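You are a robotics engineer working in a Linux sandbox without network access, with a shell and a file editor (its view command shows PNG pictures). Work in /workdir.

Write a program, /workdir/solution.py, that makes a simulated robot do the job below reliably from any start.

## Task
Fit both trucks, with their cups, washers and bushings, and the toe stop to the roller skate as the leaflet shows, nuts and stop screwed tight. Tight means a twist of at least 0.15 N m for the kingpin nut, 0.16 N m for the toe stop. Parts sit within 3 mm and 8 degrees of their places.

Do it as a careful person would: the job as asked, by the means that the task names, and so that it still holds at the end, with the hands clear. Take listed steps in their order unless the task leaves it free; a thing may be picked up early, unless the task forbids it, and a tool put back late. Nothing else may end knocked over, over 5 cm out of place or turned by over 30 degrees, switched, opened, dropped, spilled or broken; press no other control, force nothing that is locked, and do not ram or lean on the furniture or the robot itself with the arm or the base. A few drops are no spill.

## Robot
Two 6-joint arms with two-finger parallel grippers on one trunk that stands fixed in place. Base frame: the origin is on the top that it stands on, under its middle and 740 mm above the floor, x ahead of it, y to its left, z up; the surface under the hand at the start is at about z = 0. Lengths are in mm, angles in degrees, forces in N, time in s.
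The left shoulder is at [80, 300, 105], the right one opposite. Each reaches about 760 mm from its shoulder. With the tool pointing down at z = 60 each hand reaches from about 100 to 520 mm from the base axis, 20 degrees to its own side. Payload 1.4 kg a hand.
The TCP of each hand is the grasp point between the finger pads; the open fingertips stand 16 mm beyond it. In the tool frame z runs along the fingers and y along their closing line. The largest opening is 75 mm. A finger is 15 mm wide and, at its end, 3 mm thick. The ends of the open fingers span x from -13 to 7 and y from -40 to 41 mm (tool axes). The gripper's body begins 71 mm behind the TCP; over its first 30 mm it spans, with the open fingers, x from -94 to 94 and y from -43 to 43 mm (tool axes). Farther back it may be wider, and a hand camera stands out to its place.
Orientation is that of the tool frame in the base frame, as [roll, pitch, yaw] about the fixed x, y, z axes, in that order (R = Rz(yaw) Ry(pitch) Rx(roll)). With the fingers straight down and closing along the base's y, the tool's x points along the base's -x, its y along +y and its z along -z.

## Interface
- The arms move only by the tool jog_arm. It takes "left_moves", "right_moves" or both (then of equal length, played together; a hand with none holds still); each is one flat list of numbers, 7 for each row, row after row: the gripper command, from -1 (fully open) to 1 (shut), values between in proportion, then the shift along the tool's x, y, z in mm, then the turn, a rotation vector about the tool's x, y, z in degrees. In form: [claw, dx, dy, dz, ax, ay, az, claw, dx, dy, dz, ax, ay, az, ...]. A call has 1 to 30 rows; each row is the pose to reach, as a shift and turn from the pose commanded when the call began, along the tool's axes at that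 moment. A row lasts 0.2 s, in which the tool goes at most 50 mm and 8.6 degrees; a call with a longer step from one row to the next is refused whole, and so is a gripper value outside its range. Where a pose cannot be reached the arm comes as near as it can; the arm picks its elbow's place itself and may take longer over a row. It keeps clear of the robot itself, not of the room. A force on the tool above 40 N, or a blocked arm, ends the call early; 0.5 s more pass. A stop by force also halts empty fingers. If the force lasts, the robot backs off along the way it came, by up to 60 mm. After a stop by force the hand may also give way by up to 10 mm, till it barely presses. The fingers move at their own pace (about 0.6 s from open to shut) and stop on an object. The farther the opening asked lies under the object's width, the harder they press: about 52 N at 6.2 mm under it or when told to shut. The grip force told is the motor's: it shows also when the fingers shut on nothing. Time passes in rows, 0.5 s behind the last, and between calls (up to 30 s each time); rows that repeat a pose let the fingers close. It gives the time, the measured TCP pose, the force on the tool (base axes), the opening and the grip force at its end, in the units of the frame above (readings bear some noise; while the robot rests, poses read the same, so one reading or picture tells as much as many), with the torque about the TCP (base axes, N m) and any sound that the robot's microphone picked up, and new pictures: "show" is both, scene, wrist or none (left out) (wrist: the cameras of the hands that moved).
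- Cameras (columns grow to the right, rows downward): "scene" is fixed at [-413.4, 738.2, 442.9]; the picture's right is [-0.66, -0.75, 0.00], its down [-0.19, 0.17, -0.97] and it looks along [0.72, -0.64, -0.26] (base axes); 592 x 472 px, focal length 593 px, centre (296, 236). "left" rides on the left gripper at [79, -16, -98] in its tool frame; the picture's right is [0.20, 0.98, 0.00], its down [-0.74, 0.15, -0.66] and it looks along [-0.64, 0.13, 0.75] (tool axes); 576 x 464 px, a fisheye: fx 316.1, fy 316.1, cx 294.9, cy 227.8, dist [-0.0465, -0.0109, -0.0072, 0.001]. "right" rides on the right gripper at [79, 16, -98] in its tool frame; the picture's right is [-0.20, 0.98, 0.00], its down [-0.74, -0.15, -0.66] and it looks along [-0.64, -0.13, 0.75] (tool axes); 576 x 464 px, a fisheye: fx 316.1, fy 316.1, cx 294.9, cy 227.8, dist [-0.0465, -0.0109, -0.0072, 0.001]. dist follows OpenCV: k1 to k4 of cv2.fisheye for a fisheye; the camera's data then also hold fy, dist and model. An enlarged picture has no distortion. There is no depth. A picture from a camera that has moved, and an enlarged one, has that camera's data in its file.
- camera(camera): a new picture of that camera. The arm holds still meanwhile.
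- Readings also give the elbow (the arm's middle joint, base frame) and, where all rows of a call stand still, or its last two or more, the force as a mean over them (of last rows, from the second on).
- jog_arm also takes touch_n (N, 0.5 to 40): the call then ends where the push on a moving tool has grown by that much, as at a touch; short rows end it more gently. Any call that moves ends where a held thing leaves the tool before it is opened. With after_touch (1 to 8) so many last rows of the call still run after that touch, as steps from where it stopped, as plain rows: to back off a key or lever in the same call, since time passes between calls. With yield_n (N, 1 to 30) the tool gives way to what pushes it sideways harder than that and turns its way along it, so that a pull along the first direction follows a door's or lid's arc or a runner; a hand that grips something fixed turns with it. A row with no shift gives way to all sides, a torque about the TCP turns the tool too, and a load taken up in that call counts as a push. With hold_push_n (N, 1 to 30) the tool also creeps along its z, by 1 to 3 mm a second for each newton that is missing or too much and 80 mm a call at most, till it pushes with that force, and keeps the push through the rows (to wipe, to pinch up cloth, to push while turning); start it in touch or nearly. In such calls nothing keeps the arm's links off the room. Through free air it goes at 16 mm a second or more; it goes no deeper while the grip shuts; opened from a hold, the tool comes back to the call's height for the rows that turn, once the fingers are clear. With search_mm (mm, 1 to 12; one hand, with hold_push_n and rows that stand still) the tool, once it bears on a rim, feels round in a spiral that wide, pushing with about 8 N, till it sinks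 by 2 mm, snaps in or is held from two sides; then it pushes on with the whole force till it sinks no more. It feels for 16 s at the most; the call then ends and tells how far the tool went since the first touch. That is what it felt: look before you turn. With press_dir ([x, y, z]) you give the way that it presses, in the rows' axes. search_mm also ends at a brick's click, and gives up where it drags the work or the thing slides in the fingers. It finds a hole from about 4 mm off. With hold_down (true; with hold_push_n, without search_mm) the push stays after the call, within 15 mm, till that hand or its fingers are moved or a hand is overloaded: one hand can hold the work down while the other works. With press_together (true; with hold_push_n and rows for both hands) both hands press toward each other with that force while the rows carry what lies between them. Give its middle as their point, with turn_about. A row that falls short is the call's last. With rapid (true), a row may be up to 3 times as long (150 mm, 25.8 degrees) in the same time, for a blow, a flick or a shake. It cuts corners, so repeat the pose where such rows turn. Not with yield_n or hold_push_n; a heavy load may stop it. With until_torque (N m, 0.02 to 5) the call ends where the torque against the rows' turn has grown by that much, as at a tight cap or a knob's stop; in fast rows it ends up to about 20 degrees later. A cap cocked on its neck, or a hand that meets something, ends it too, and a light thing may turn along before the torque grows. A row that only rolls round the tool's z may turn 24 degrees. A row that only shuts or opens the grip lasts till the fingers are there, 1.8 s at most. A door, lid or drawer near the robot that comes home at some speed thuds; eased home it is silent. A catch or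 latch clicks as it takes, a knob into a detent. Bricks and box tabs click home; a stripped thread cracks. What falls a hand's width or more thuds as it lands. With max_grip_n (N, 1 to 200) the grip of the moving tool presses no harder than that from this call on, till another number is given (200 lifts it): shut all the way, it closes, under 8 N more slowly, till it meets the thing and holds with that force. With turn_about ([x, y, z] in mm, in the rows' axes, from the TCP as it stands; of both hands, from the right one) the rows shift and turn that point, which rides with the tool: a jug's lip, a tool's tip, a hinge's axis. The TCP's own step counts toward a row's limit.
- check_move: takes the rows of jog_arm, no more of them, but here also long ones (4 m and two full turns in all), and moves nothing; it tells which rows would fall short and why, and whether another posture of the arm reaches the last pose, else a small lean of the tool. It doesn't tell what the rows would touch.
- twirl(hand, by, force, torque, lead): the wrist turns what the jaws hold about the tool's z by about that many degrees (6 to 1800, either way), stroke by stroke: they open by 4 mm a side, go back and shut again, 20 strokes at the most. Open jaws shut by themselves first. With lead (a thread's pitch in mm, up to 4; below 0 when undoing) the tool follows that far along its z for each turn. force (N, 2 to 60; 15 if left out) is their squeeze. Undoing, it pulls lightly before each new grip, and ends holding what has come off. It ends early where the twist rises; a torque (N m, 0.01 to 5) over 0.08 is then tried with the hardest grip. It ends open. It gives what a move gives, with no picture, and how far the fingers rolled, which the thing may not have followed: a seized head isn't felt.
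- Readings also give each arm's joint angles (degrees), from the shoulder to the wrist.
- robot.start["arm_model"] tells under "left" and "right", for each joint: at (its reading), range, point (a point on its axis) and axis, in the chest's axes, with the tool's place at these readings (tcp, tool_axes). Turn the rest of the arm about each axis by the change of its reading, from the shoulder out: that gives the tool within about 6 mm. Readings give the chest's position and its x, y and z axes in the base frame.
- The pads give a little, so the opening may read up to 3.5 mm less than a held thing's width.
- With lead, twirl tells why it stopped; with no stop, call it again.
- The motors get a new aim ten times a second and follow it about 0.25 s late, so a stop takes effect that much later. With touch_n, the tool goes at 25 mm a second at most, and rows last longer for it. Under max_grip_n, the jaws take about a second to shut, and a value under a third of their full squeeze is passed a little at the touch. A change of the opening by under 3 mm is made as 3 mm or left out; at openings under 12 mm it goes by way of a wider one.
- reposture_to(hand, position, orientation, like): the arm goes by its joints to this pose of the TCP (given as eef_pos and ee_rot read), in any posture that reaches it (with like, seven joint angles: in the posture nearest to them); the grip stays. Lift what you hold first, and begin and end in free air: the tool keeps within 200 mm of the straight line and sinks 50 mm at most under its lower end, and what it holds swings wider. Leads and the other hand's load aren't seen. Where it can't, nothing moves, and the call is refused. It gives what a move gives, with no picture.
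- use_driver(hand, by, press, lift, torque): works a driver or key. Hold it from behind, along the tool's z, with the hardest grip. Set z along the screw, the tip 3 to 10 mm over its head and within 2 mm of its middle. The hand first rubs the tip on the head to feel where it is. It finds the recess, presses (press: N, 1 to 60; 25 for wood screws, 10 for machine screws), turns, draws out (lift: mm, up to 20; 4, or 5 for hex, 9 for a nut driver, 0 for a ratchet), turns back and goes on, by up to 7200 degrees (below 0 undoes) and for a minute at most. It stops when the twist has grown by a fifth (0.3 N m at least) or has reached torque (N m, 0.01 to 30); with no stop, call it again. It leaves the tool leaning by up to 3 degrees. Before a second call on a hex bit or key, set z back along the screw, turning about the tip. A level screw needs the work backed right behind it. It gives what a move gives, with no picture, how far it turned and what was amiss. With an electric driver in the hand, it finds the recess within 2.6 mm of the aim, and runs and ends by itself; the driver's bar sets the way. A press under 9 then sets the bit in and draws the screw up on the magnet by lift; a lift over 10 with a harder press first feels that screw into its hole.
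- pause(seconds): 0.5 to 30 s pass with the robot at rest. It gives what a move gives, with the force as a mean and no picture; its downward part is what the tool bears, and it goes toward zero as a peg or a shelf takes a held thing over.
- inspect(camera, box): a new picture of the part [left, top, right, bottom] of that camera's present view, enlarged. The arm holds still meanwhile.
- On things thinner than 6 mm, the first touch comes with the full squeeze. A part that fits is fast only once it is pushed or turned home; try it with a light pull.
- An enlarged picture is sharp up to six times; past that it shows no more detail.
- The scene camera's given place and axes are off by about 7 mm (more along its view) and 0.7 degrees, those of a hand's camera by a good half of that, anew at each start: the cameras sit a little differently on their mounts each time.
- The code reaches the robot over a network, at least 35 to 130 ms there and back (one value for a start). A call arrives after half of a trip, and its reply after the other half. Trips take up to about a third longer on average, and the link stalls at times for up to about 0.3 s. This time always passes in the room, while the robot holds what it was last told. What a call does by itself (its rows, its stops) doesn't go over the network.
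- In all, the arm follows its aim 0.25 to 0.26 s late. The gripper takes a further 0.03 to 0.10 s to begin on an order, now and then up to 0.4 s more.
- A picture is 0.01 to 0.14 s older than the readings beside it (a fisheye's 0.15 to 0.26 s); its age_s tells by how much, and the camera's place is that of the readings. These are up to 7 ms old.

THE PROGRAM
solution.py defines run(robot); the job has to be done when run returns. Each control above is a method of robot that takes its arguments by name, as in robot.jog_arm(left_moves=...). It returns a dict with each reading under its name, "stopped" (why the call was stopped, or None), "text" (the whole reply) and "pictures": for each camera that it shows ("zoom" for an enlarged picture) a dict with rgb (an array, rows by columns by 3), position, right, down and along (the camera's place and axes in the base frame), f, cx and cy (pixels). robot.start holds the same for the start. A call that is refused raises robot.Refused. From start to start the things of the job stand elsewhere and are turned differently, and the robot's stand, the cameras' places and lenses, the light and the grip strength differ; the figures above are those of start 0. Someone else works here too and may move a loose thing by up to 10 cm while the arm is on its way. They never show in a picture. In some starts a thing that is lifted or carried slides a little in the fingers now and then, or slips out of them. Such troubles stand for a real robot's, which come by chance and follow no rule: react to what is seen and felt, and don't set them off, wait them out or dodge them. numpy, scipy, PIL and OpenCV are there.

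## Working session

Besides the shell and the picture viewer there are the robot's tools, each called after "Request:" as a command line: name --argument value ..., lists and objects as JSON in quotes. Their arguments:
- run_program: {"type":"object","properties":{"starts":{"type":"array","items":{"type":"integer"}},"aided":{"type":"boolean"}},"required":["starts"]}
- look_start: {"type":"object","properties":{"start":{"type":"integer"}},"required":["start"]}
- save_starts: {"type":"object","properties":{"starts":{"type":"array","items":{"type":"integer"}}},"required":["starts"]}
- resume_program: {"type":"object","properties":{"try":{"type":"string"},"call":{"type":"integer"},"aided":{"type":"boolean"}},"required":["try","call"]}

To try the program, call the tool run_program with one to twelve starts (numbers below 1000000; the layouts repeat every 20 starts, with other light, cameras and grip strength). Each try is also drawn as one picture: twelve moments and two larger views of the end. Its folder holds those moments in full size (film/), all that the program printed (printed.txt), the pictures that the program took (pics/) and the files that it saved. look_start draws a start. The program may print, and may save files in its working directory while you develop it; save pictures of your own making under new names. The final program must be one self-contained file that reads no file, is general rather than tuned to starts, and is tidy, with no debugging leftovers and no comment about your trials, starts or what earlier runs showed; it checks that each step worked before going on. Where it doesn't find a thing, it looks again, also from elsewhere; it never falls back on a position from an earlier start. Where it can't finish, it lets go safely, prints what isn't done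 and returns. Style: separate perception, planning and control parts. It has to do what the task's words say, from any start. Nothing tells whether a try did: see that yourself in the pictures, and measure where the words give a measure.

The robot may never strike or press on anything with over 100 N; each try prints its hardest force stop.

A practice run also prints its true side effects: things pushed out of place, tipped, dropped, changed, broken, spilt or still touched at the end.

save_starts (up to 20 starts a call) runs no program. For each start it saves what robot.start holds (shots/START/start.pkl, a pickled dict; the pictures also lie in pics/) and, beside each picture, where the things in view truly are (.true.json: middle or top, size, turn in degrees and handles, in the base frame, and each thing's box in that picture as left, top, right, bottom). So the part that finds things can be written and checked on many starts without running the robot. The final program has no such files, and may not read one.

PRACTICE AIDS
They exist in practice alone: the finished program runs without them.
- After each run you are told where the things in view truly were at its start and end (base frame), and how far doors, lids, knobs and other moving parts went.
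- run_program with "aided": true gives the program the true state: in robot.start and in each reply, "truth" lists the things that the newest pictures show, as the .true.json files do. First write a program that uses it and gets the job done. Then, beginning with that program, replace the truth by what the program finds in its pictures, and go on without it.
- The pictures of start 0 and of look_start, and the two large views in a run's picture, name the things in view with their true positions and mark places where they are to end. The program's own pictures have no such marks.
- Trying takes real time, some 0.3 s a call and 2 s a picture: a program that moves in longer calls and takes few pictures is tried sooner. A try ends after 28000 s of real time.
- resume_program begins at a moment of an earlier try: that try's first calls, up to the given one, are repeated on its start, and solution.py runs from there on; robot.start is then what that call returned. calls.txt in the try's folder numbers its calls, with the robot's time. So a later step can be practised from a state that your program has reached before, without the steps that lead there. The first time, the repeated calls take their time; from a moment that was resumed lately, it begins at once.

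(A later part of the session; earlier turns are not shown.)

```bash
cd /workdir && ls . src dev 2>/dev/null | head -120; cat mk.sh; sed -n 520,960p solution.py
```

```text
.:
a1.py
a2.py
a3.py
a4.py
a5.py
a6.py
a7.py
a8.py
a9.py
dev
e1.py
env.py
feat.pkl
mk.sh
mont.py
nn.sh
old
pics
res8.pkl
rings.pkl
runs
shots
skate.pkl
skate2.pkl
solution.py
src
start0
t1.out
t1.py
t2.py
t3.py
t5.py
t6.py
t7.py
t8.py
t9.py
truckviews.pkl
v.sh
x2.py
x3.py
x4.py
x5.py
x6.py
x7.py
x8.py

dev:
base0.py
bundle.py
cp.py
ed.py
explore.py
fake.py
goals.py
hooks.py
lag.py
load.py
rec.py
trace.py
viz.py
zoo.py

src:
a_geometry.py
b_shapes.py
c_robot.py
d_fit.py
e_world.py
e_x_spot.py
f_space.py
g_plan.py
h_rig.py
i_scout.py
j_job.py
cat src/*.py dev/rec.py dev/hooks.py "$@" dev/trace.py > solution.py
    """A Kalman filter for where the hands truly are, given what the motors read.

    The state has rows of six: the pose of the robot in the world, then for each arm the errors
    of its stand and of its tool, and joint errors that are constant, grow with the angle, grow
    with the weight borne, follow the backlash, or hold only near the present posture.
    """

    ROBOT_SIGMA = [(0.1, 0.1, 2, 20, 20, 0.5)]
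    ARM_SIGMA = [(0.2, 0.2, 0.1, 1.5, 1.5, 1.5), (0.4, 0.4, 0.4, 1, 1, 1), (1, 1, 1, 2, 2, 3),
                 (0.3, 0.3, 0.3, 0.5, 0.5, 0.5), (0.01, 0.1, 0.1, 0.5, 0.5, 0.5),
                 (0.15, 0.03, 0.03, 0.1, 0.15, 0.15), (0.1, 0.08, 0.08, 0.2, 0.25, 0.3)]
    FLOOR = np.diag(np.square([0.06, 0.06, 0.06, 0.25, 0.25, 0.25]))
    NEARBY = 25.0

    def __init__(self):
        self.origin = ORIGIN
        self.sigma = np.ravel(self.ROBOT_SIGMA + 2 * self.ARM_SIGMA)
        self.state, self.cov = np.zeros(len(self.sigma)), np.diag(self.sigma ** 2)

    @property
    def base(self):
        return from_twist(self.state[:6]) @ self.origin

    def _entries(self, side):
        return np.r_[0:6, 6 * len(self.ARM_SIGMA) * (side < 0) + np.arange(6, 6 + 6 * len(self.ARM_SIGMA))]

    def tool_pose(self, side, q, backlash, change=0.0):
        state = self.state[self._entries(side)] + change
        robot, stand, tool, zero, gain, sag, play, near = np.moveaxis(state.reshape(state.shape[:-1] + (-1, 6)), -2, 0)
        q = (q + zero + gain * (q - (20, 25, 80, 45, 90, 0)) / 60 + sag * weight_moments(side, q)
             + play * backlash + near)
        stand = shift(shoulder(side)) @ from_twist(stand) @ shift(-shoulder(side))
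        return from_twist(robot) @ self.origin @ stand @ forward(side, q) @ from_twist(tool)

    def expect(self, side, q, backlash):
        """The tool's pose, its slopes along the state, and its covariance."""
        entries = self._entries(side)
        T = self.tool_pose(side, q, backlash, 1e-3 * np.eye(len(entries) + 1)[:, 1:])
        J = np.zeros((6, len(self.state)))
        J[:, entries] = to_twist(inverse(T[0]) @ T[1:]).T / 1e-3
        return T[0], J, J @ self.cov @ J.T + self.FLOOR

    def learn(self, side, q, backlash, seen, seen_cov):
        """Takes over a tool pose that a fit has found, starting from the expected one."""
        T, J, cov = self.expect(side, q, backlash)
        gain = self.cov @ J.T @ np.linalg.inv(cov)
        self.state = self.state + gain @ to_twist(inverse(T) @ seen)
        self.cov = self.cov - gain @ (cov - seen_cov) @ gain.T

    def doubt(self, side):
        """Gives an arm back some of its first uncertainty."""
        entries = self._entries(side)[6:]
        self.cov = self.cov.copy()
        self.cov[entries, entries] += 0.5 * self.sigma[entries] ** 2

    def travel(self, side, degrees):
        """Forgets what held only near the former posture."""
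        near, kept = self._entries(side)[-6:], np.exp(-degrees / self.NEARBY)
        self.state[near] *= kept
        self.cov[near] *= kept
        self.cov[:, near] *= kept
        self.cov[near, near] += (1 - kept ** 2) * self.sigma[near] ** 2


def read_pose(reply, name):
    R = Rotation.from_euler("xyz", reply[name + "_ee_rot"], degrees=True).as_matrix()
    return pose(R, reply[name + "_eef_pos"])


def camera_pose(data):
    R = Rotation.from_matrix(np.transpose([data["right"], data["down"], data["along"]])).as_matrix()
    return pose(R, data["position"])


class Arm:
    """What is known of one arm.

    `goal` is the commanded pose, in the terms of the readings; it is in doubt while the arm is `adrift`.
    """

    def __init__(self, name, start, calibration):
        self.name, self.side, self.calibration = name, SIDES[name], calibration
        self.goal, self.adrift, self.opening = read_pose(start, name), False, WIDE_OPEN
        self.backlash, self.lag = np.zeros(6), np.zeros(6)
        self.tool = Frame(ORIGIN)
        self.camera = Frame(inverse(self.goal) @ camera_pose(start["pictures"][name]), parent=self.tool)
        self.lens, self.cast = Lens(start["pictures"][name]), np.zeros(2)
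        self.fingers = {sign: Frame(ORIGIN, parent=self.tool) for sign in (-1, 1)}
        self.q, self.held = backward(self.side, self.goal), None
        self.read(start)

    def read(self, reply):
        q = backward(self.side, read_pose(reply, self.name))
        self.gap, self.torque = reply[self.name + "_finger_gap"], reply[self.name + "_wrist_torque"]
        self.calibration.travel(self.side, max(np.abs(q - self.q).max() - 1, 0.2))
        self.q = q
        self.refresh()

    def refresh(self):
        T, _, cov = self.calibration.expect(self.side, self.q, self.backlash)
        self.tool.expect(T, cov)
        for sign, finger in self.fingers.items():
            finger.T = shift(EY * sign * self.gap / 2)

    def learn(self, fit):
        self.calibration.learn(self.side, self.q, self.backlash, self.tool.T, fit.covariance(self.tool))

    def true_pose(self, q):
        return self.calibration.tool_pose(self.side, q, self.backlash)

    def solve(self, T, rounds=3):
        """The joint readings at which the tool truly has the poses T."""
        q = backward(self.side, inverse(self.calibration.base) @ T)
        for _ in range(rounds):
            q = np.clip(q, JOINT_LOW - 15, JOINT_HIGH + 15)
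            q = backward(self.side, forward(self.side, q) @ inverse(self.true_pose(q)) @ T)
        return q

    def scene(self):
        return [(PALM_SHAPE, self.tool), (CAMERA_SHAPE, self.camera),
                *[(FINGER_SHAPES[sign], finger) for sign, finger in self.fingers.items()]]

    def links(self):
        """The arm without its hand, roughly, as a scene."""
        return [(shape, Frame(self.calibration.base @ T))
                for shape, T in zip(LINK_SHAPES, link_poses(self.side, self.q))]

    def hand(self, gap=None):
        """Spheres that cover the hand and what it holds."""
        spheres = hand_beads(self.side, self.gap if gap is None else gap)
        if self.held is None:
            return spheres
        load = self.held.kind.beads
        return np.r_[spheres, np.c_[place_beads(self.held.frame.T, load), load[:, 3]]]

    def body(self, q):
        """Spheres that cover the whole arm in the world, at one posture or several."""
        links = [self.calibration.base @ T for T in link_poses(self.side, np.atleast_2d(q))[:5]]
        links.append(self.true_pose(np.atleast_2d(q)))
        return np.concatenate([np.c_[centres, group[:, 3]]
                               for T, group in zip(links, LINK_BEADS + [coarse(self.hand())])
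                               for centres in place_beads(T, group)])


# ======================================================================================
# Perception
# ======================================================================================

MAT_COLOUR = (-0.055, 0.115)


def ramp(x, zero, one):
    return np.clip((x - zero) / (one - zero), 0, 1)


def likeness(paint, rg, gb, grey):
    """How well colours (log red/green, log green/blue, brightness) suit a paint, from 0 to 1."""
    if paint == "yellow":
        return ramp(gb - 0.5 * rg + 0.38 * ramp(grey, 190, 230), 0.38, 0.6) * ramp(rg, -0.15, -0.03)
    if paint == "pink":
        return ramp(rg - gb, 0.2, 0.45) * ramp(gb, 0.05, -0.05)
    if paint == "teal":
        return ramp(rg, -0.17, -0.3)
    if paint == "mat":
        return ramp(rg - 0.4 * gb, -0.02, -0.06) * ramp(rg, -0.26, -0.18) * ramp(gb, 0.4, 0.28)
    if paint == "wood":
        return ramp(rg + gb, 0.18, 0.36) * ramp(gb, 0.08, 0.18) * ramp(gb - 0.5 * rg, 0.6, 0.4)
    if paint == "sole":
        return ramp(gb, 0.04, 0.12) * ramp(gb, 0.6, 0.45) * ramp(rg, -0.12, -0.04) * ramp(grey, 40, 70)
    plain = ramp(np.hypot(rg - 0.03, gb - 0.06), 0.5, 0.25)
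    if paint == "white":
        return plain * ramp(grey, 40, 80) * ramp(rg - 0.4 * gb, -0.11, -0.06) * ramp(rg + gb, 0.48, 0.36)
    if paint in ("black", "finger"):
        return plain * ramp(grey, 170, 100)
    if paint == "steel":
        return np.maximum(plain, 0.5)
    return np.ones_like(rg)


class Lens:
    """Maps between points in the camera's axes and pixels."""

    def __init__(self, data):
        self.focal = np.array([data["f"], data.get("fy", data["f"])], float)
        self.centre = np.array([data["cx"], data["cy"]], float) - 0.5
        self.size = np.array(data["rgb"].shape[1::-1])
        self.dist = data["dist"] if data.get("model") == "fisheye" else None

    def _bend(self, theta):
        return theta * np.polyval(np.r_[self.dist[::-1], 1], theta ** 2)

    def pixels(self, X):
        if self.dist is None:
            return self.centre + self.focal * X[..., :2] / np.maximum(X[..., 2:], 1e-3)
        side = norm(X[..., :2])[..., None] + 1e-9
        theta = np.minimum(np.arctan2(side, X[..., 2:]), 1.4)
        return self.centre + self.focal * self._bend(theta) * X[..., :2] / side

    def rays(self, uv):
        xy = (np.asarray(uv, float) - self.centre) / self.focal
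        if self.dist is None:
            return unit(np.concatenate([xy, np.ones_like(xy[..., :1])], -1))
        table = np.linspace(0, 1.4, 1000)
        theta = np.interp(norm(xy), self._bend(table), table)[..., None]
        return np.concatenate([unit(xy) * np.sin(theta), np.cos(theta)], -1)

    def grid(self, step):
        return np.stack(np.meshgrid(*[np.arange(0, size, step) for size in self.size]), -1)

    def shows(self, X, margin=4):
        uv = self.pixels(X)
        inside = ((uv > margin) & (uv < self.size - 1 - margin)).all(-1) & (X[..., 2] > 0)
        return inside if self.dist is None else inside & (unit(X)[..., 2] > 0.6)


class Picture(Lens):
    """A picture with the frame of its camera and that camera's colour cast."""

    def __init__(self, data, camera, cast=(0.0, 0.0)):
        super().__init__(data)
        self.camera, self.cast, self._reduced = camera, cast, {}
        self.rgb = cv2.GaussianBlur(np.asarray(data["rgb"], np.float32), (0, 0), 0.8)

    def colours(self, rgb):
        logs = np.log(rgb + 8)
        return (logs[..., 0] - logs[..., 1] - self.cast[0],
                logs[..., 1] - logs[..., 2] - self.cast[1], rgb.mean(-1))

    def reduced(self, coarseness):
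        """The colours of a smaller copy, and its edges in each of eight directions."""
        if coarseness not in self._reduced:
            small = cv2.resize(self.rgb, None, fx=1 / coarseness, fy=1 / coarseness, interpolation=cv2.INTER_AREA)
            slopes = np.stack(np.gradient(small, axis=(1, 0)), -1) / (2.5 + 0.04 * small.mean(-1))[..., None, None]
            strength = norm(norm(slopes)) ** 2
            shares = [norm(slopes @ heading(22.5 * eighth)[:2]) ** 2 / (strength + 1e-6) for eighth in range(8)]
            self._reduced[coarseness] = self.colours(small), [
                cv2.GaussianBlur(np.float32(share ** 4 * strength / (strength + 1)), (0, 0), 1.0) for share in shares]
        return self._reduced[coarseness]

    def sample(self, uv):
        uv = uv.astype(np.float32)
        return cv2.remap(self.rgb, uv[..., 0], uv[..., 1], cv2.INTER_LINEAR,
                         borderMode=cv2.BORDER_REPLICATE)

    def project(self, points):
        return self.pixels(apply(inverse(self.camera.world), points))

    def scale(self, point):
        """Pixels to the millimetre at a point."""
        X = apply(inverse(self.camera.world), point)
        return self.focal[0] / (max(X[2], 30) if self.dist is None else norm(X))

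    def on_level(self, uv, z):
        """Where the rays of these pixels meet the level plane at height z."""
        C = self.camera.world
        rays = self.rays(uv) @ C[:3, :3].T
        return C[:3, 3] + rays * (z - C[2, 3]) / np.minimum(rays[..., 2:], -1e-3)


def solids_of(scene):
    """A scene lists (shape, frame), and a shape lists solids."""
    return [(solid, frame, frame.world @ solid.at) for shape, frame in scene for solid in shape]


def cast_rays(solids, eye, rays):
    """Depth and index of the first solid that each ray meets (-1 for none)."""
    nearest, which = np.full(len(rays), np.inf), np.full(len(rays), -1)
    for index, (solid, _, T) in enumerate(solids):
        toward = apply(T, solid.middle) - eye
        near = np.flatnonzero(toward @ toward - (rays @ toward) ** 2 <= solid.bound ** 2)
        if len(near):
            depth = solid.depth((eye - T[:3, 3]) @ T[:3, :3], rays[near] @ T[:3, :3])
            closer = depth < nearest[near]
            nearest[near[closer]], which[near[closer]] = depth[closer], index
    return nearest, which


def render(lens, camera, solids, uv):
    """Depth and index of the solid that each of these pixels shows."""
    C = camera.world
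    found = cast_rays(solids, C[:3, 3], lens.rays(uv.reshape(-1, 2)) @ C[:3, :3].T)
    return [layer.reshape(uv.shape[:-1]) for layer in found]


class Outline:
    """The edges that the `drawn` frames of a scene should show in a picture."""

    def __init__(self, picture, scene, drawn, spacing=6.0):
        self.picture, self.solids = picture, solids_of(scene)
        C = picture.camera.world
        eye, R = C[:3, 3], C[:3, :3]
        rows = [np.zeros((0, 7))]
        for index, (solid, frame, T) in enumerate(self.solids):
            if solid.weight > 0 and frame in drawn:
                local = (eye - T[:3, 3]) @ T[:3, :3]
                step = spacing * norm(local - solid.middle) / picture.focal[0]
                rows += [np.c_[apply(T, points), along @ T[:3, :3].T, np.full(len(points), index)]
                         for points, along in solid.edges(local, step)]
        rows = np.concatenate(rows)
        rows = rows[picture.shows((rows[:, :3] - eye) @ R)]
        sight = rows[:, :3] - eye
        rows = rows[cast_rays(self.solids, eye, unit(sight))[0] > norm(sight) - 0.4]
        self.points, self.owner = rows[:, :3], rows[:, 6].astype(int)
        self.uv = picture.project(self.points)
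        self.along = unit(picture.project(self.points + 0.01 * rows[:, 3:6]) - self.uv)
        self.across = self.along[:, ::-1] * [-1, 1]
        self.gain = np.stack([((picture.project(self.points + 0.01 * e) - self.uv) * self.across).sum(1)
                              for e in np.eye(3)], 1) / 0.01
        paints = np.array([solid.paint for solid, _, _ in self.solids] + ["any"])
        self.sides = [paints[cast_rays(self.solids, eye, picture.rays(self.uv + s * self.across) @ R.T)[1]]
                      for s in (-2.5, 2.5)]
        seam = (self.sides[0] == "finger") & (self.sides[1] == "finger")
        self.weight = np.array([solid.weight for solid, _, _ in self.solids])[self.owner] * ~seam

    def of(self, frame):
        """Which edge points ride on this frame."""
        return np.array([frame in own.chain() for _, own, _ in self.solids])[self.owner]

    def jacobian(self, frames):
        blocks = []
        for frame in frames:
            W = frame.world
            sign = self.of(frame).astype(float) - (frame in self.picture.camera.chain())
            gain = self.gain @ W[:3, :3] * sign[:, None]
            blocks += [np.cross(apply(inverse(W), self.points), gain) * DEG, gain]
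        return np.hstack(blocks)

    def sweep(self, reach):
        """The shift of the whole outline, up to `reach` pixels, at which it suits the picture best, and how well."""
        if len(self.uv) < 8:
            return np.zeros(2), 0.0
        coarseness = max(reach / 24, 1)
        span, (colours, edges) = int(reach / coarseness), self.picture.reduced(coarseness)

        def shifted(layer, uv):
            u, v = np.clip(((uv + 0.5) / coarseness).astype(int), 0, np.array(layer.shape[::-1]) - 1).T
            windows = np.lib.stride_tricks.sliding_window_view(np.pad(layer, span), (2 * span + 1,) * 2)
            return windows[v, u]

        merits = np.zeros((len(self.uv), 2 * span + 1, 2 * span + 1), np.float32)
        eighths = np.round(np.arctan2(self.across[:, 1], self.across[:, 0]) / np.pi * 8) % 8
        for eighth in np.unique(eighths):
            merits[eighths == eighth] = shifted(edges[int(eighth)], self.uv[eighths == eighth])
        for paints, sign in zip(self.sides, (-2, 2)):
            for paint in set(paints) - {"any"}:
                beside = (self.uv + sign * coarseness * self.across)[paints == paint]
                merits[paints == paint] *= 0.3 + 0.7 * shifted(likeness(paint, *colours), beside)
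        shifts = np.stack(np.meshgrid(*[np.arange(-span, span + 1)] * 2), -1)
        score = np.tensordot(self.weight, merits, 1) * (1 - 0.2 * (norm(shifts) / span) ** 2)
        return shifts.reshape(-1, 2)[score.argmax()] * coarseness, score.max() / np.sqrt(self.weight.sum() + 1)

    def search(self, reach, keep=4):
        """Offsets (pixels) and merits of the best few edges across each model edge."""
        if not len(self.uv):
            return np.zeros((0, keep)), np.zeros((0, keep))
        steps = np.arange(-reach - 4, reach + 5)
        line = self.uv[:, None] + steps[:, None] * self.across[:, None]
        left, mid, right = (self.picture.sample(line + s * self.along[:, None]) for s in (-1.5, 0, 1.5))
        rgb = (left + mid + right) / 3
        slope = norm(rgb[:, 4:-2] - rgb[:, 2:-4]) / 2
        askew = norm(right - left)[:, 4:-4] / 3
        before, here, after = slope[:, :-2], slope[:, 1:-1], slope[:, 2:]
        contrast = here / (1.2 + 0.02 * rgb[:, 4:-4].mean(-1))
        merit = (here > before) * (here >= after) * ramp(askew / (here + 1e-6), 0.7, 0.3)
        merit = merit * contrast ** 2 / (contrast ** 2 + 2) * (0.75 + 0.25 * np.minimum(contrast / 10, 1))
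        colours = self.picture.colours(rgb)
        for first, second in set(zip(*self.sides)):
            rows = (self.sides[0] == first) & (self.sides[1] == second)
            one, two = ([c[rows, span] for c in colours] for span in (slice(1, -7), slice(7, -1)))
            for paint, other, own, beyond in ((first, second, one, two), (second, first, two, one)):
                merit[rows] *= 0.15 + 0.85 * likeness(paint, *own)
                if paint != other and paint in ("yellow", "pink"):
                    merit[rows] *= 1 - 0.7 * likeness(paint, *beyond)
        offset = steps[4:-4] + 0.5 * (before - after) / np.minimum(before - 2 * here + after, -1e-6)
        best = np.argsort(-merit, axis=1)[:, :keep]
        return np.take_along_axis(offset, best, 1).clip(-999, 999), np.take_along_axis(merit, best, 1)


class Fit:
    """Moves frames until a scene's edges lie on those of the pictures.

    It first slides the outlines as a whole by up to `sweep` pixels. Each round then draws the
    edges anew, searches across them as far as `reaches` says, and solves from several seeds
    within the frames' covariances.
    """

    def __init__(self, pictures, scene, frames, drawn=None, sweep=0, reaches=(14, 5), seeds=12, spacing=6.0):
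        self.frames = frames
        stiffness = block_diag(*[np.linalg.inv(frame.cov) for frame in frames])
        for reach in [None] * bool(sweep) + list(reaches):
            self.outlines = [Outline(picture, scene, drawn or frames, spacing) for picture in pictures]
            J = np.vstack([o.jacobian(frames) for o in self.outlines])
            strayed = np.concatenate([to_twist(inverse(f.prior) @ f.T) for f in frames])
            if reach is None:
                offsets = np.concatenate([o.across @ o.sweep(sweep)[0] for o in self.outlines])
                step = np.linalg.solve(J.T @ J + (len(J) + 1) * stiffness, offsets @ J)
            else:
                offsets, merits = (np.vstack(part) for part in zip(*[o.search(reach) for o in self.outlines]))
                weight = np.concatenate([o.weight for o in self.outlines])
                step = self._solve(J, offsets, merits, weight, stiffness, strayed, reach, seeds)
                seeds = max(seeds // 3, 1)
            for frame, twist in zip(frames, step.reshape(-1, 6)):
                frame.T = frame.T @ from_twist(twist)
        self.cov = np.linalg.inv(self.information + stiffness)

    def _solve(self, J, offsets, merits, weight, stiffness, strayed, reach, seeds):
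        rng = np.random.default_rng(0)
        within = stiffness + J.T @ J / (max(len(J), 1) * (0.35 * reach) ** 2)
        x = rng.standard_normal((seeds, len(strayed))) @ np.linalg.cholesky(np.linalg.inv(within)).T
        x[:2] = 0
        first = np.full(seeds, max(reach / 6, 1.2))
        first[0] = max(reach / 2.5, 1.2)
        for t in np.r_[np.linspace(0, 1, 9), 1, 1]:
            blur = (first ** (1 - t) * 0.8 ** t)[:, None]
            miss = offsets - (x @ J.T)[..., None]
            pull = merits * np.exp(-0.5 * (miss / blur[..., None]) ** 2)
            total = pull.sum(-1)
            trust = 0.5 * weight / (total + 0.3) / blur ** 2
            H = (J.T * (trust * total)[:, None]) @ J
            g = (trust * (pull * miss).sum(-1)) @ J - (x + strayed) @ stiffness
            x = x + np.linalg.solve(H + stiffness, g[..., None])[..., 0]
        score = 0.5 * np.log1p(total / 0.3) @ weight - 0.5 * ((x + strayed) @ stiffness * (x + strayed)).sum(1)
        best = score.argmax()
        self.information = H[best]
        hits = (merits * np.exp(-0.5 * (miss[best] / 1.3) ** 2)).max(-1)
        for outline, part in zip(self.outlines, np.split(hits, np.cumsum([len(o.uv) for o in self.outlines]))):
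            outline.hits = part
        return x[best]

    def support(self, frame=None, view=None):
        """The share of the edges (or of one frame's) that the pictures (or one of them) confirm."""
        outlines = self.outlines if view is None else [self.outlines[view]]
        weights = np.concatenate([o.weight * (o.of(frame) if frame else 1) for o in outlines])
        return np.concatenate([o.hits for o in outlines]) @ weights / (weights.sum() + 5)

    def covariance(self, frame):
        i = 6 * self.frames.index(frame)
        return self.cov[i:i + 6, i:i + 6]


class Part:
```

```bash
cd /workdir && sed -n 960,1320p solution.py
```

```text
class Part:
    """A part that has been seen. `seat` is set once it is on the skate."""

    def __init__(self, kind, T):
        self.kind, self.frame, self.seat = kind, Frame(T), None
        self.nut_odds = 0.0

    @property
    def centre(self):
        return self.frame.world[:3, 3]

    @property
    def axis(self):
        return self.frame.world[:3, 2]

    def covers(self, place):
        spheres = self.kind.beads
        return (norm(place_beads(self.frame.world, spheres) - place) < spheres[:, 3] + 3).any()

    def attach(self, parent):
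        T = self.frame.world
        self.frame.parent, self.frame.T = parent, inverse(parent.world) @ T if parent else T

    def doubt(self, tilt, spin, sideways, height):
        """Lets fits move the part by about so much, reckoned about and along the vertical."""
        R = block_diag(*[self.frame.world[:3, :3]] * 2)
        self.frame.expect(self.frame.T, R.T @ np.diag(np.square([tilt, tilt, spin, sideways, sideways, height])) @ R)


class World:
    """All that is known of the arms and the parts."""

    def __init__(self, start):
        self.calibration = Calibration()
        self.arms = [Arm(name, start, self.calibration) for name in SIDES]
        self.bench, self.skate, self.parts = Frame(ORIGIN), Frame(ORIGIN), []

    def other(self, arm):
        return self.arms[arm is self.arms[0]]

    def loose(self, *kinds):
        return [part for part in self.parts if part.kind in kinds and not part.seat and not part.frame.parent]

    def missing(self, *kinds):
        return max(KIT[kind] - sum(part.kind is kind for part in self.parts) for kind in kinds)

    def sort_rings(self):
        """Tells nuts from bushings by their looks, and by how many of each there are."""
        rings = sorted(self.loose(NUT, BUSHING), key=lambda part: -part.nut_odds)
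        nuts, bushings = (self.missing(kind) + len(self.loose(kind)) for kind in (NUT, BUSHING))
        for i, part in enumerate(rings):
            by_count = -2.5 if i >= nuts else 2.5 * (i < len(rings) - bushings)
            part.kind = NUT if part.nut_odds + by_count > 0 else BUSHING

    def scene(self, without=None):
        return [(BENCH_SHAPE, self.bench), (SKATE_SHAPE, self.skate), *self.arms[0].scene(), *self.arms[1].scene(),
                *[(part.kind.shape, part.frame) for part in self.parts if part is not without]]

    def find_mount(self, arm, pictures, nominal):
        """Finds where the camera sits on the hand, from the fingers' outlines."""
        arm.camera.prior, arm.camera.cov = nominal, np.diag(np.square([0.25, 0.25, 0.25, 3.5, 3.5, 3.5]))
        scale = pictures[0].focal[0] / arm.lens.focal[0]
        return Fit(pictures, arm.scene(), [arm.camera], list(arm.fingers.values()), 25 * scale,
                   (int(12 * scale), 8, 4), 24, 3)

    def ground_colours(self, picture, points, scene):
        """The colours at a grid of points, and which of the points the picture shows."""
        C = picture.camera.world
        sight = points - C[:3, 3]
        seen = picture.shows(sight @ C[:3, :3]) & (norm(sight) < 520)
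        seen[seen] = cast_rays(solids_of(scene), C[:3, 3], unit(sight[seen]))[0] > norm(sight[seen]) - 1
        return picture.colours(picture.sample(picture.project(points))), seen

    def view_quality(self, arm, cameras, points):
        """How well the arm's camera would see each point from each of these poses, from 0 to 1."""
        hand = render(arm.lens, arm.camera, solids_of(arm.scene()), arm.lens.grid(8))[1]
        clear = cv2.erode(np.uint8(hand < 0), np.ones((5, 5)))
        solids, rows = solids_of([(BENCH_SHAPE[3:4] + SKATE_SHAPE[2:4], self.bench)]), []
        for C in cameras:
            sight = points - C[:3, 3]
            u, v = np.clip(arm.lens.pixels(sight @ C[:3, :3]) / 8, 0, np.array(clear.shape[::-1]) - 1).astype(int).T
            seen = arm.lens.shows(sight @ C[:3, :3], 20) & (clear[v, u] > 0)
            seen[seen] = cast_rays(solids, C[:3, 3], unit(sight[seen]))[0] > norm(sight[seen])
            rows.append(seen * ramp(norm(sight), 600, 280) * ramp(unit(sight)[:, 2], -0.2, -0.75))
        return np.array(rows)

    def find_board(self, pictures):
        """Places the robot roughly, from where the mat meets the table; gives the length of edge that shows."""
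        self.calibration.origin, cell, band = ORIGIN, 5, 30
        grid = np.stack(np.meshgrid(np.arange(-100, 800, cell), np.arange(-800, 800, cell), MAT_TOP), -1)[:, :, 0]
        evidence = np.zeros(grid.shape[:2])
        for arm, picture in pictures.items():
            arm.refresh()
            colours, seen = self.ground_colours(picture, grid, arm.scene())
            wood = likeness("wood", *colours)
            evidence += seen * (0.5 * (1 - wood + likeness("mat", *colours)) - wood)

        def total(grown):
            size = 2 * ((MAT_HALF + grown) // cell).astype(int) + 1
            return cv2.boxFilter(evidence, -1, size.tolist(), normalize=False, borderType=cv2.BORDER_CONSTANT)

        contrast = 2 * total(0) - total(-band) - total(band)
        best = np.unravel_index((contrast + 0.3 * total(0)).argmax(), contrast.shape)
        self.calibration.origin = shift(grid[best] * (-1, -1, 0))
        for arm in self.arms:
            arm.refresh()
        return contrast[best] * cell ** 2 / (2 * band)

    def find_cast(self, arm, picture):
        """Corrects the camera's colour cast from the mat."""
        grid = np.stack(np.meshgrid(*[np.arange(20 - half, half - 15, 8) for half in MAT_HALF], MAT_TOP), -1)[:, :, 0]
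        (rg, gb, _), seen = self.ground_colours(picture, grid, self.scene())
        if seen.sum() > 150:
            arm.cast += np.median([rg[seen], gb[seen]], axis=1) - MAT_COLOUR

    def find_hand(self, arm, picture):
        """Corrects the calibration from the board and the skate, if the picture confirms them."""
        doubt = np.sqrt(np.diag(arm.tool.cov))
        reach = int(np.clip(2.5 * picture.focal[0] * (norm(doubt[:3]) * DEG + norm(doubt[3:]) / 250), 10, 50))
        fit = Fit([picture], self.scene(), [arm.tool], [self.bench, self.skate], 0, (reach, 8, 4), 32, 4)
        confirmed = fit.outlines[0].hits.sum() > 25 and fit.outlines[0].hits.mean() > 0.35
        if confirmed:
            arm.learn(fit)
        for each in self.arms:
            each.refresh()
        return confirmed

    def find_part(self, part, pictures, sweep_mm):
        """Fits a loose part that is about where it is believed to be; gives the share of its edges seen."""
        scale = pictures[0].scale(part.centre)
        fit = Fit(pictures, self.scene(), [part.frame], None, sweep_mm * scale, (int(2.5 * scale + 4), 8, 4), 24, 5)
        return fit.support(part.frame)

    def find_skate(self, arm, picture, scale):
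        """Fits a hand to the skate, if need be with what is on it and from far off; tells whether that worked."""
        known = self.calibration.cov
        fitted = [part.frame for part in self.parts if part.seat and not part.seat.threaded]
        for extras, sweep, reaches in (([], 6, (2,)), (fitted, 6, (2,)), (fitted, 25, (4, 2))):
            if sweep > 6:
                self.calibration.doubt(arm.side)
            arm.refresh()
            fit = Fit([picture], self.scene(), [arm.tool], [self.skate, *extras], sweep * scale,
                      (*[int(reach * scale) for reach in reaches], 8, 4), 24, 7)
            if fit.support(self.skate) > 0.36 or (extras and fit.support() > 0.28):
                return True
        self.calibration.cov = known
        arm.refresh()
        return False

    def find_at_skate(self, part, pictures, sweep_mm, guesses):
        """Fits the hands to the skate, then a part from the best of some guesses.

        Gives the share of its edges that each arm's picture confirms.
        """
        placed = [arm for arm, picture in pictures.items() if self.find_skate(arm, picture, picture.scale(part.centre))]
        arms = [arm for arm in pictures if arm in placed or (placed and arm.held is part)]
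        scene, views, matches = self.scene(), [pictures[arm] for arm in arms], []
        if not views:
            return {}
        for guess in guesses:
            part.frame.expect(guess, part.frame.cov)
            for view in views:
                scale = view.scale(part.centre)
                Fit([view], scene, [part.frame], None, sweep_mm * scale, (int(2 * scale),), 24, 7)
            support = Fit(views, scene, [part.frame], None, 0, (12, 4), 24, 7).support(part.frame)
            matches.append((support, guess, part.frame.T))
            if support > 0.5:
                break
        _, part.frame.prior, part.frame.T = max(matches, key=lambda match: match[0])
        fit = Fit(views, scene, [part.frame] + [arm.tool for arm in arms], [self.skate, part.frame], 0, (8, 4), 24, 6)
        for arm in arms:
            arm.learn(fit)
        return {arm: fit.support(part.frame, view) for view, arm in enumerate(arms)}


class Spotter:
    """Finds what may be loose parts, other than the known ones, in a wide picture."""

    def __init__(self, world, picture, skate_too):
        self.picture, solids, uv = picture, solids_of(world.scene()), picture.grid(2)
        solids += solids_of([(SURROUNDINGS, world.bench), *[link for arm in world.arms for link in arm.links()]])
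        self.depth, which = render(picture, picture.camera, solids, uv)
        paints = np.array([solid.paint for solid, _, _ in solids] + ["any"])[which]
        inside = picture.shows(picture.rays(uv), 1)
        camera = picture.camera.world
        height = camera[2, 3] + np.minimum(self.depth, 600) * (picture.rays(uv) @ camera[2, :3])
        self.skate = np.isin(paints, ("black", "sole")) & (height > SKATE_TOP - 6) & skate_too
        ground = (np.isin(which, (0, 1, 2)) | self.skate) & inside & (self.depth < 600)
        ground = cv2.erode(np.uint8(ground), np.ones((3, 3))) > 0
        owners = np.array([frame for _, frame, _ in solids] + [None])[which]
        ground &= cv2.dilate(np.uint8(np.isin(paints, ("yellow", "pink", "steel"))), np.ones((7, 7))) == 0
        colours = picture.colours(picture.rgb[::2, ::2])
        yellow, pink = (likeness(paint, *colours) > 0.5 for paint in ("yellow", "pink"))
        steep = norm(np.stack(np.gradient(np.log(picture.rgb.mean(-1) + 15)), -1))
        steep = cv2.dilate(steep, np.ones((2, 2)))[::2, ::2] > 0.055
        table, raised_ground = (cv2.erode(np.uint8(np.isin(which, k)), np.ones((5, 5))) > 0 for k in ((0,), (1,)))
        raised_ground |= cv2.erode(np.uint8(paints == "black"), np.ones((7, 7))) > 0
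        plain = (raised_ground & steep) | (table & (likeness("wood", *colours) < 0.5))
        plain &= cv2.dilate(np.uint8(yellow | pink), np.ones((7, 7))) == 0
        self.masks = {"yellow": yellow & ground, "pink": pink & ground, "steel": plain & ground}
        self.gone = []
        for part in world.loose(BUSHING, NUT, STOP, TRUCK):
            painted = (owners == part.frame) & (paints != "steel") & inside & (self.depth < 450)
            if painted.sum() > 60 and (yellow | pink)[painted].mean() < (0.6 if part.kind is TRUCK else 0.2):
                self.gone.append(part)
        self.wheel_signs = np.float32(np.where(pink, np.where(ground, 1, 0.5), -1) * inside
                                      * ~np.isin(paints, ("finger", "teal", "sole", "pink")))

    def spots(self, paint):
        """The places and areas (square mm) of patches of a paint, largest first."""
        mask = cv2.morphologyEx(np.uint8(self.masks[paint]), cv2.MORPH_CLOSE, np.ones((3, 3)))
        _, labels, _, middles = cv2.connectedComponentsWithStats(mask)
        areas = np.bincount(labels.ravel(), np.minimum(2 * self.depth / self.picture.focal[0], 5).ravel() ** 2)
        aloft = np.bincount(labels.ravel(), self.skate.ravel() - 0.3) > 0
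        levels = np.where(aloft, SKATE_TOP, 8) + (25 if paint == "pink" else 8)
        return [(self.picture.on_level(2 * middles[i], levels[i]), areas[i])
                for i in np.argsort(-areas) if i > 0 and areas[i] > 50]

    def axle(self, place):
        """The best pose for a truck's axle with a wheel near a place, and the share of the wheels that is pink."""
        rims = np.concatenate([np.c_[heading(np.arange(0, 360, 30))[:, :2] * 25, np.full(12, along)]
                               for along in (-67, -43, 43, 67)])[:, [0, 2, 1]]
        rng, count = np.random.default_rng(0), 1500
        yaw = rng.uniform(0, 360, count)
        guesses = np.c_[np.zeros(count), yaw, place + heading(yaw + 90) * rng.uniform(0, 60, (count, 1))]
        for scatter in (2.5, 1.5, 1, 0.6, 0.3):
            guesses = guesses + scatter * rng.standard_normal((count, 5)) * (1, 3, 3, 3, 1.5)
            guesses[:, 0], guesses[:, 4] = guesses[:, 0].clip(-7, 7), guesses[:, 4].clip(27, 42)
            T = pose(rot(guesses[:, 1:2] * EZ) @ rot(guesses[:, :1] * EX), guesses[:, 2:])
            uv = np.float32(self.picture.project(place_beads(T, rims)) / 2)
            shares = cv2.remap(self.wheel_signs, uv[..., 0], uv[..., 1], cv2.INTER_LINEAR).mean(1)
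            guesses = np.repeat(guesses[np.argsort(-shares)[:count // 30]], 30, 0)
        return T[shares.argmax()], shares.max()


def resting_poses(kind, picture, place):
    """The ways in which a round part may lie where the picture shows this place."""
    axes = [EZ, *heading(np.arange(0, 180, 15)), *unit(heading(np.arange(0, 360, 30)) + EZ)]
    if kind is WASHER:
        axes = axes[:1]
    elif not kind.two_sided:
        axes += [-axis for axis in axes[:13]]
    levels = (SKATE_TOP,) if place[2] > SKATE_TOP - 20 else (0, MAT_TOP, STAND_TOP)
    poses = [pose(rot_onto(EZ, axis), picture.on_level(picture.project(place), level + kind.drop(axis)))
             for axis in axes for level in levels]
    return [T for T in poses if supported(kind, T, 12)] or poses


def nearest_twin(kind, T, wanted):
    """Of the poses in which a part looks as it does at T, the nearest to a wanted one."""
    if kind is TRUCK:
        return T
    axis = T[:3, 2] * (np.sign(T[:3, 2] @ wanted[:3, 2] + 1e-9) if kind.two_sided else 1)
    return pose(rot_onto(wanted[:3, 2], axis) @ wanted[:3, :3], T[:3, 3])


def supported(kind, T, leeway):
    """Whether a round part lies on a floor, or a truck's ring over it, give or take `leeway` sideways."""
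    levels = floor_level(T[:3, 3] + leeway * heading(np.arange(0, 360, 45)))
    if kind is TRUCK:
        return T[2, 3] - 13 * norm(T[:2, 2]) > levels.min() - 4
    return np.abs(levels - T[2, 3] + kind.drop(T[:3, 2])).min() < 5.5


def rested(kind, T):
    """The pose of a round part without the slight tilt or depth in the floor that a fit may have left."""
    if kind is TRUCK:
        return T
    if abs(T[2, 2]) > 0.985:
        T = pose(rot_onto(T[:3, 2], np.sign(T[2, 2]) * EZ) @ T[:3, :3], T[:3, 3])
    sunk = floor_level(T[:3, 3]) + kind.drop(T[:3, 2]) - T[2, 3]
    return shift(EZ * sunk * (0 < sunk < 5)) @ T


def best_match(scene, picture, guesses, sweep_mm, doubt):
    """Of some guessed parts, the one that a close-up bears out best, fitted, and the share of its edges seen."""
    scale, scene = picture.scale(guesses[0].centre), visible_scene(scene, picture)

    def with_part(part):
        return scene + [(part.kind.shape, part.frame)]

    merits = [Outline(picture, with_part(part), [part.frame], 8).sweep(sweep_mm * scale)[1] for part in guesses]
    upright = [i for i, part in enumerate(guesses) if part.axis[2] == 1]
    behind, results = render(picture, picture.camera, solids_of(scene), picture.grid(12))[0], []
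    for part in (guesses[i] for i in {*np.argsort(merits)[-6:], *upright}):
        part.doubt(*doubt)
        fit = Fit([picture], with_part(part), [part.frame], None, sweep_mm * scale, (int(2.5 * scale + 4), 8, 4), 12, 6)
        merit = (fit.outlines[0].hits - 0.25) @ fit.outlines[0].weight
        likely = supported(part.kind, part.frame.T, 3)
        own = render(picture, picture.camera, solids_of(with_part(part)[-1:]), picture.grid(12))[0]
        shown = ramp(6 * len(fit.outlines[0].uv) / scale / part.kind.radius, 1.5, 4.5)
        shown *= ramp((own < behind + 8).sum() / (np.isfinite(own).sum() + 0.1), 0.2, 0.45)
        results.append((merit * (1 if likely else 0.6), part, shown * fit.support(part.frame)))
    return max(results, key=lambda result: result[0])[1:]


def visible_scene(scene, picture):
    """The scene without the solids that the picture doesn't show."""
    solids = solids_of(scene)
    shown = np.unique(render(picture, picture.camera, solids, picture.grid(12))[1])
    return [([solids[i][0]], solids[i][1]) for i in shown if i >= 0]


def identify_round(scene, picture, place, kinds):
    guesses = [Part(kind, T) for kind in kinds for T in resting_poses(kind, picture, place)]
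    return best_match(scene, picture, guesses, 15, (6, 6, 8, 1.5))


def identify_truck(scene, picture, axle):
    """Fits the wheels first, then tries the hanger on either side at all angles about the axle."""
    wheels, scale = Frame(axle @ shift(-AXLE[:3, 3]), (4, 0.01, 5, 6, 6, 6)), picture.scale(axle[:3, 3])
    Fit([picture], scene + [(TRUCK.shape[1:2] + TRUCK.shape[-2:], wheels)], [wheels], None, 0,
        (int(9 * scale), int(4 * scale), 5), 24, 6)
    level = wheels.T @ turn(EY * np.arctan2(wheels.T[2, 0], wheels.T[2, 2]) / DEG, AXLE[:3, 3])
    poses = [level @ turn(EZ * yaw, AXLE[:3, 3]) @ turn(-EY * roll, AXLE[:3, 3])
             for yaw in (0, 180) for roll in range(-82, 160, 9)]
    guesses = [Part(TRUCK, T) for T in [T for T in poses if supported(TRUCK, T, 12)] or poses]
    return best_match(scene, picture, guesses, 1.5, (4, 2, 3, 3))


def facets(scene, picture, part):
    """How far (mm) a ring's rims swell and shrink twelve times round, as those of a nut do."""
    outline = Outline(picture, scene, [part.frame], 2)
    local, scale = apply(inverse(part.frame.world), outline.points), picture.scale(part.centre)
    offsets, merits = outline.search(int(0.8 * scale) + 1, 1)
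    gain = (outline.gain @ part.frame.world[:3, :2] * unit(local[:, :2])).sum(1)
    angle, waves = np.arctan2(local[:, 1], local[:, 0]), []
    for outer, upper in itertools.product((False, True), repeat=2):
        rows = ((norm(local[:, :2]) > 8) == outer) & (local[:, 2] * (2 * upper - 1) > 4.5) & (merits[:, 0] > 0.2)
        if rows.sum() > 30:
            smooth = np.hstack([f(np.outer(angle[rows], range(5))) for f in (np.cos, np.sin)]) * gain[rows, None]
            rest = offsets[rows, 0] - smooth @ np.linalg.lstsq(smooth, offsets[rows, 0], rcond=1e-3)[0]
            waves.append((np.clip(rest / gain[rows], -0.25, 0.25) * np.exp(12j * angle[rows]),
                          gain[rows] ** 2 * (0.4 + 0.6 * outer)))
    if not waves:
        return 0.0
    wave, weight = (np.concatenate(each) for each in zip(*waves))
    return 2 * abs(wave @ weight) / weight.sum()


def nut_odds(scene, picture, ring):
    """The log odds that a close-up shows a nut, which is flatter, more angular and paler than a bushing."""
    scale, fitted = picture.scale(ring.centre), []
    for kind in (BUSHING, NUT):
        part = Part(kind, ring.frame.T)
        part.doubt(4, 4, 8, 4)
        fit = Fit([picture], scene + [(kind.shape, part.frame)], [part.frame], None, 0, (int(scale + 4), 4), 12, 3)
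        fitted.append((fit.support(part.frame), part))
    part = max(fitted, key=lambda each: each[0])[1]
    scene = scene + [(part.kind.shape, part.frame)]
    solids, uv = solids_of(scene), picture.project(part.centre) + np.mgrid[-14:14:50j, -14:14:50j].T * scale
    own = cv2.erode(np.uint8(render(picture, picture.camera, solids, uv)[1] == len(solids) - 1), np.ones((3, 3)))
    if not own.any():
        return 0.0
    rgb = picture.sample(uv)[own > 0]
    pallor = min(np.percentile(rgb[:, 2] / (rgb[:, 1] + 0.1), 20) * np.exp(picture.cast[1]), 0.32)
    odds = 60 * facets(scene, picture, part) + 29 * (fitted[1][0] - fitted[0][0]) + 38 * pallor - 0.023 * rgb.mean() - 8
    return np.clip(odds, -8, 8)


# ======================================================================================
```

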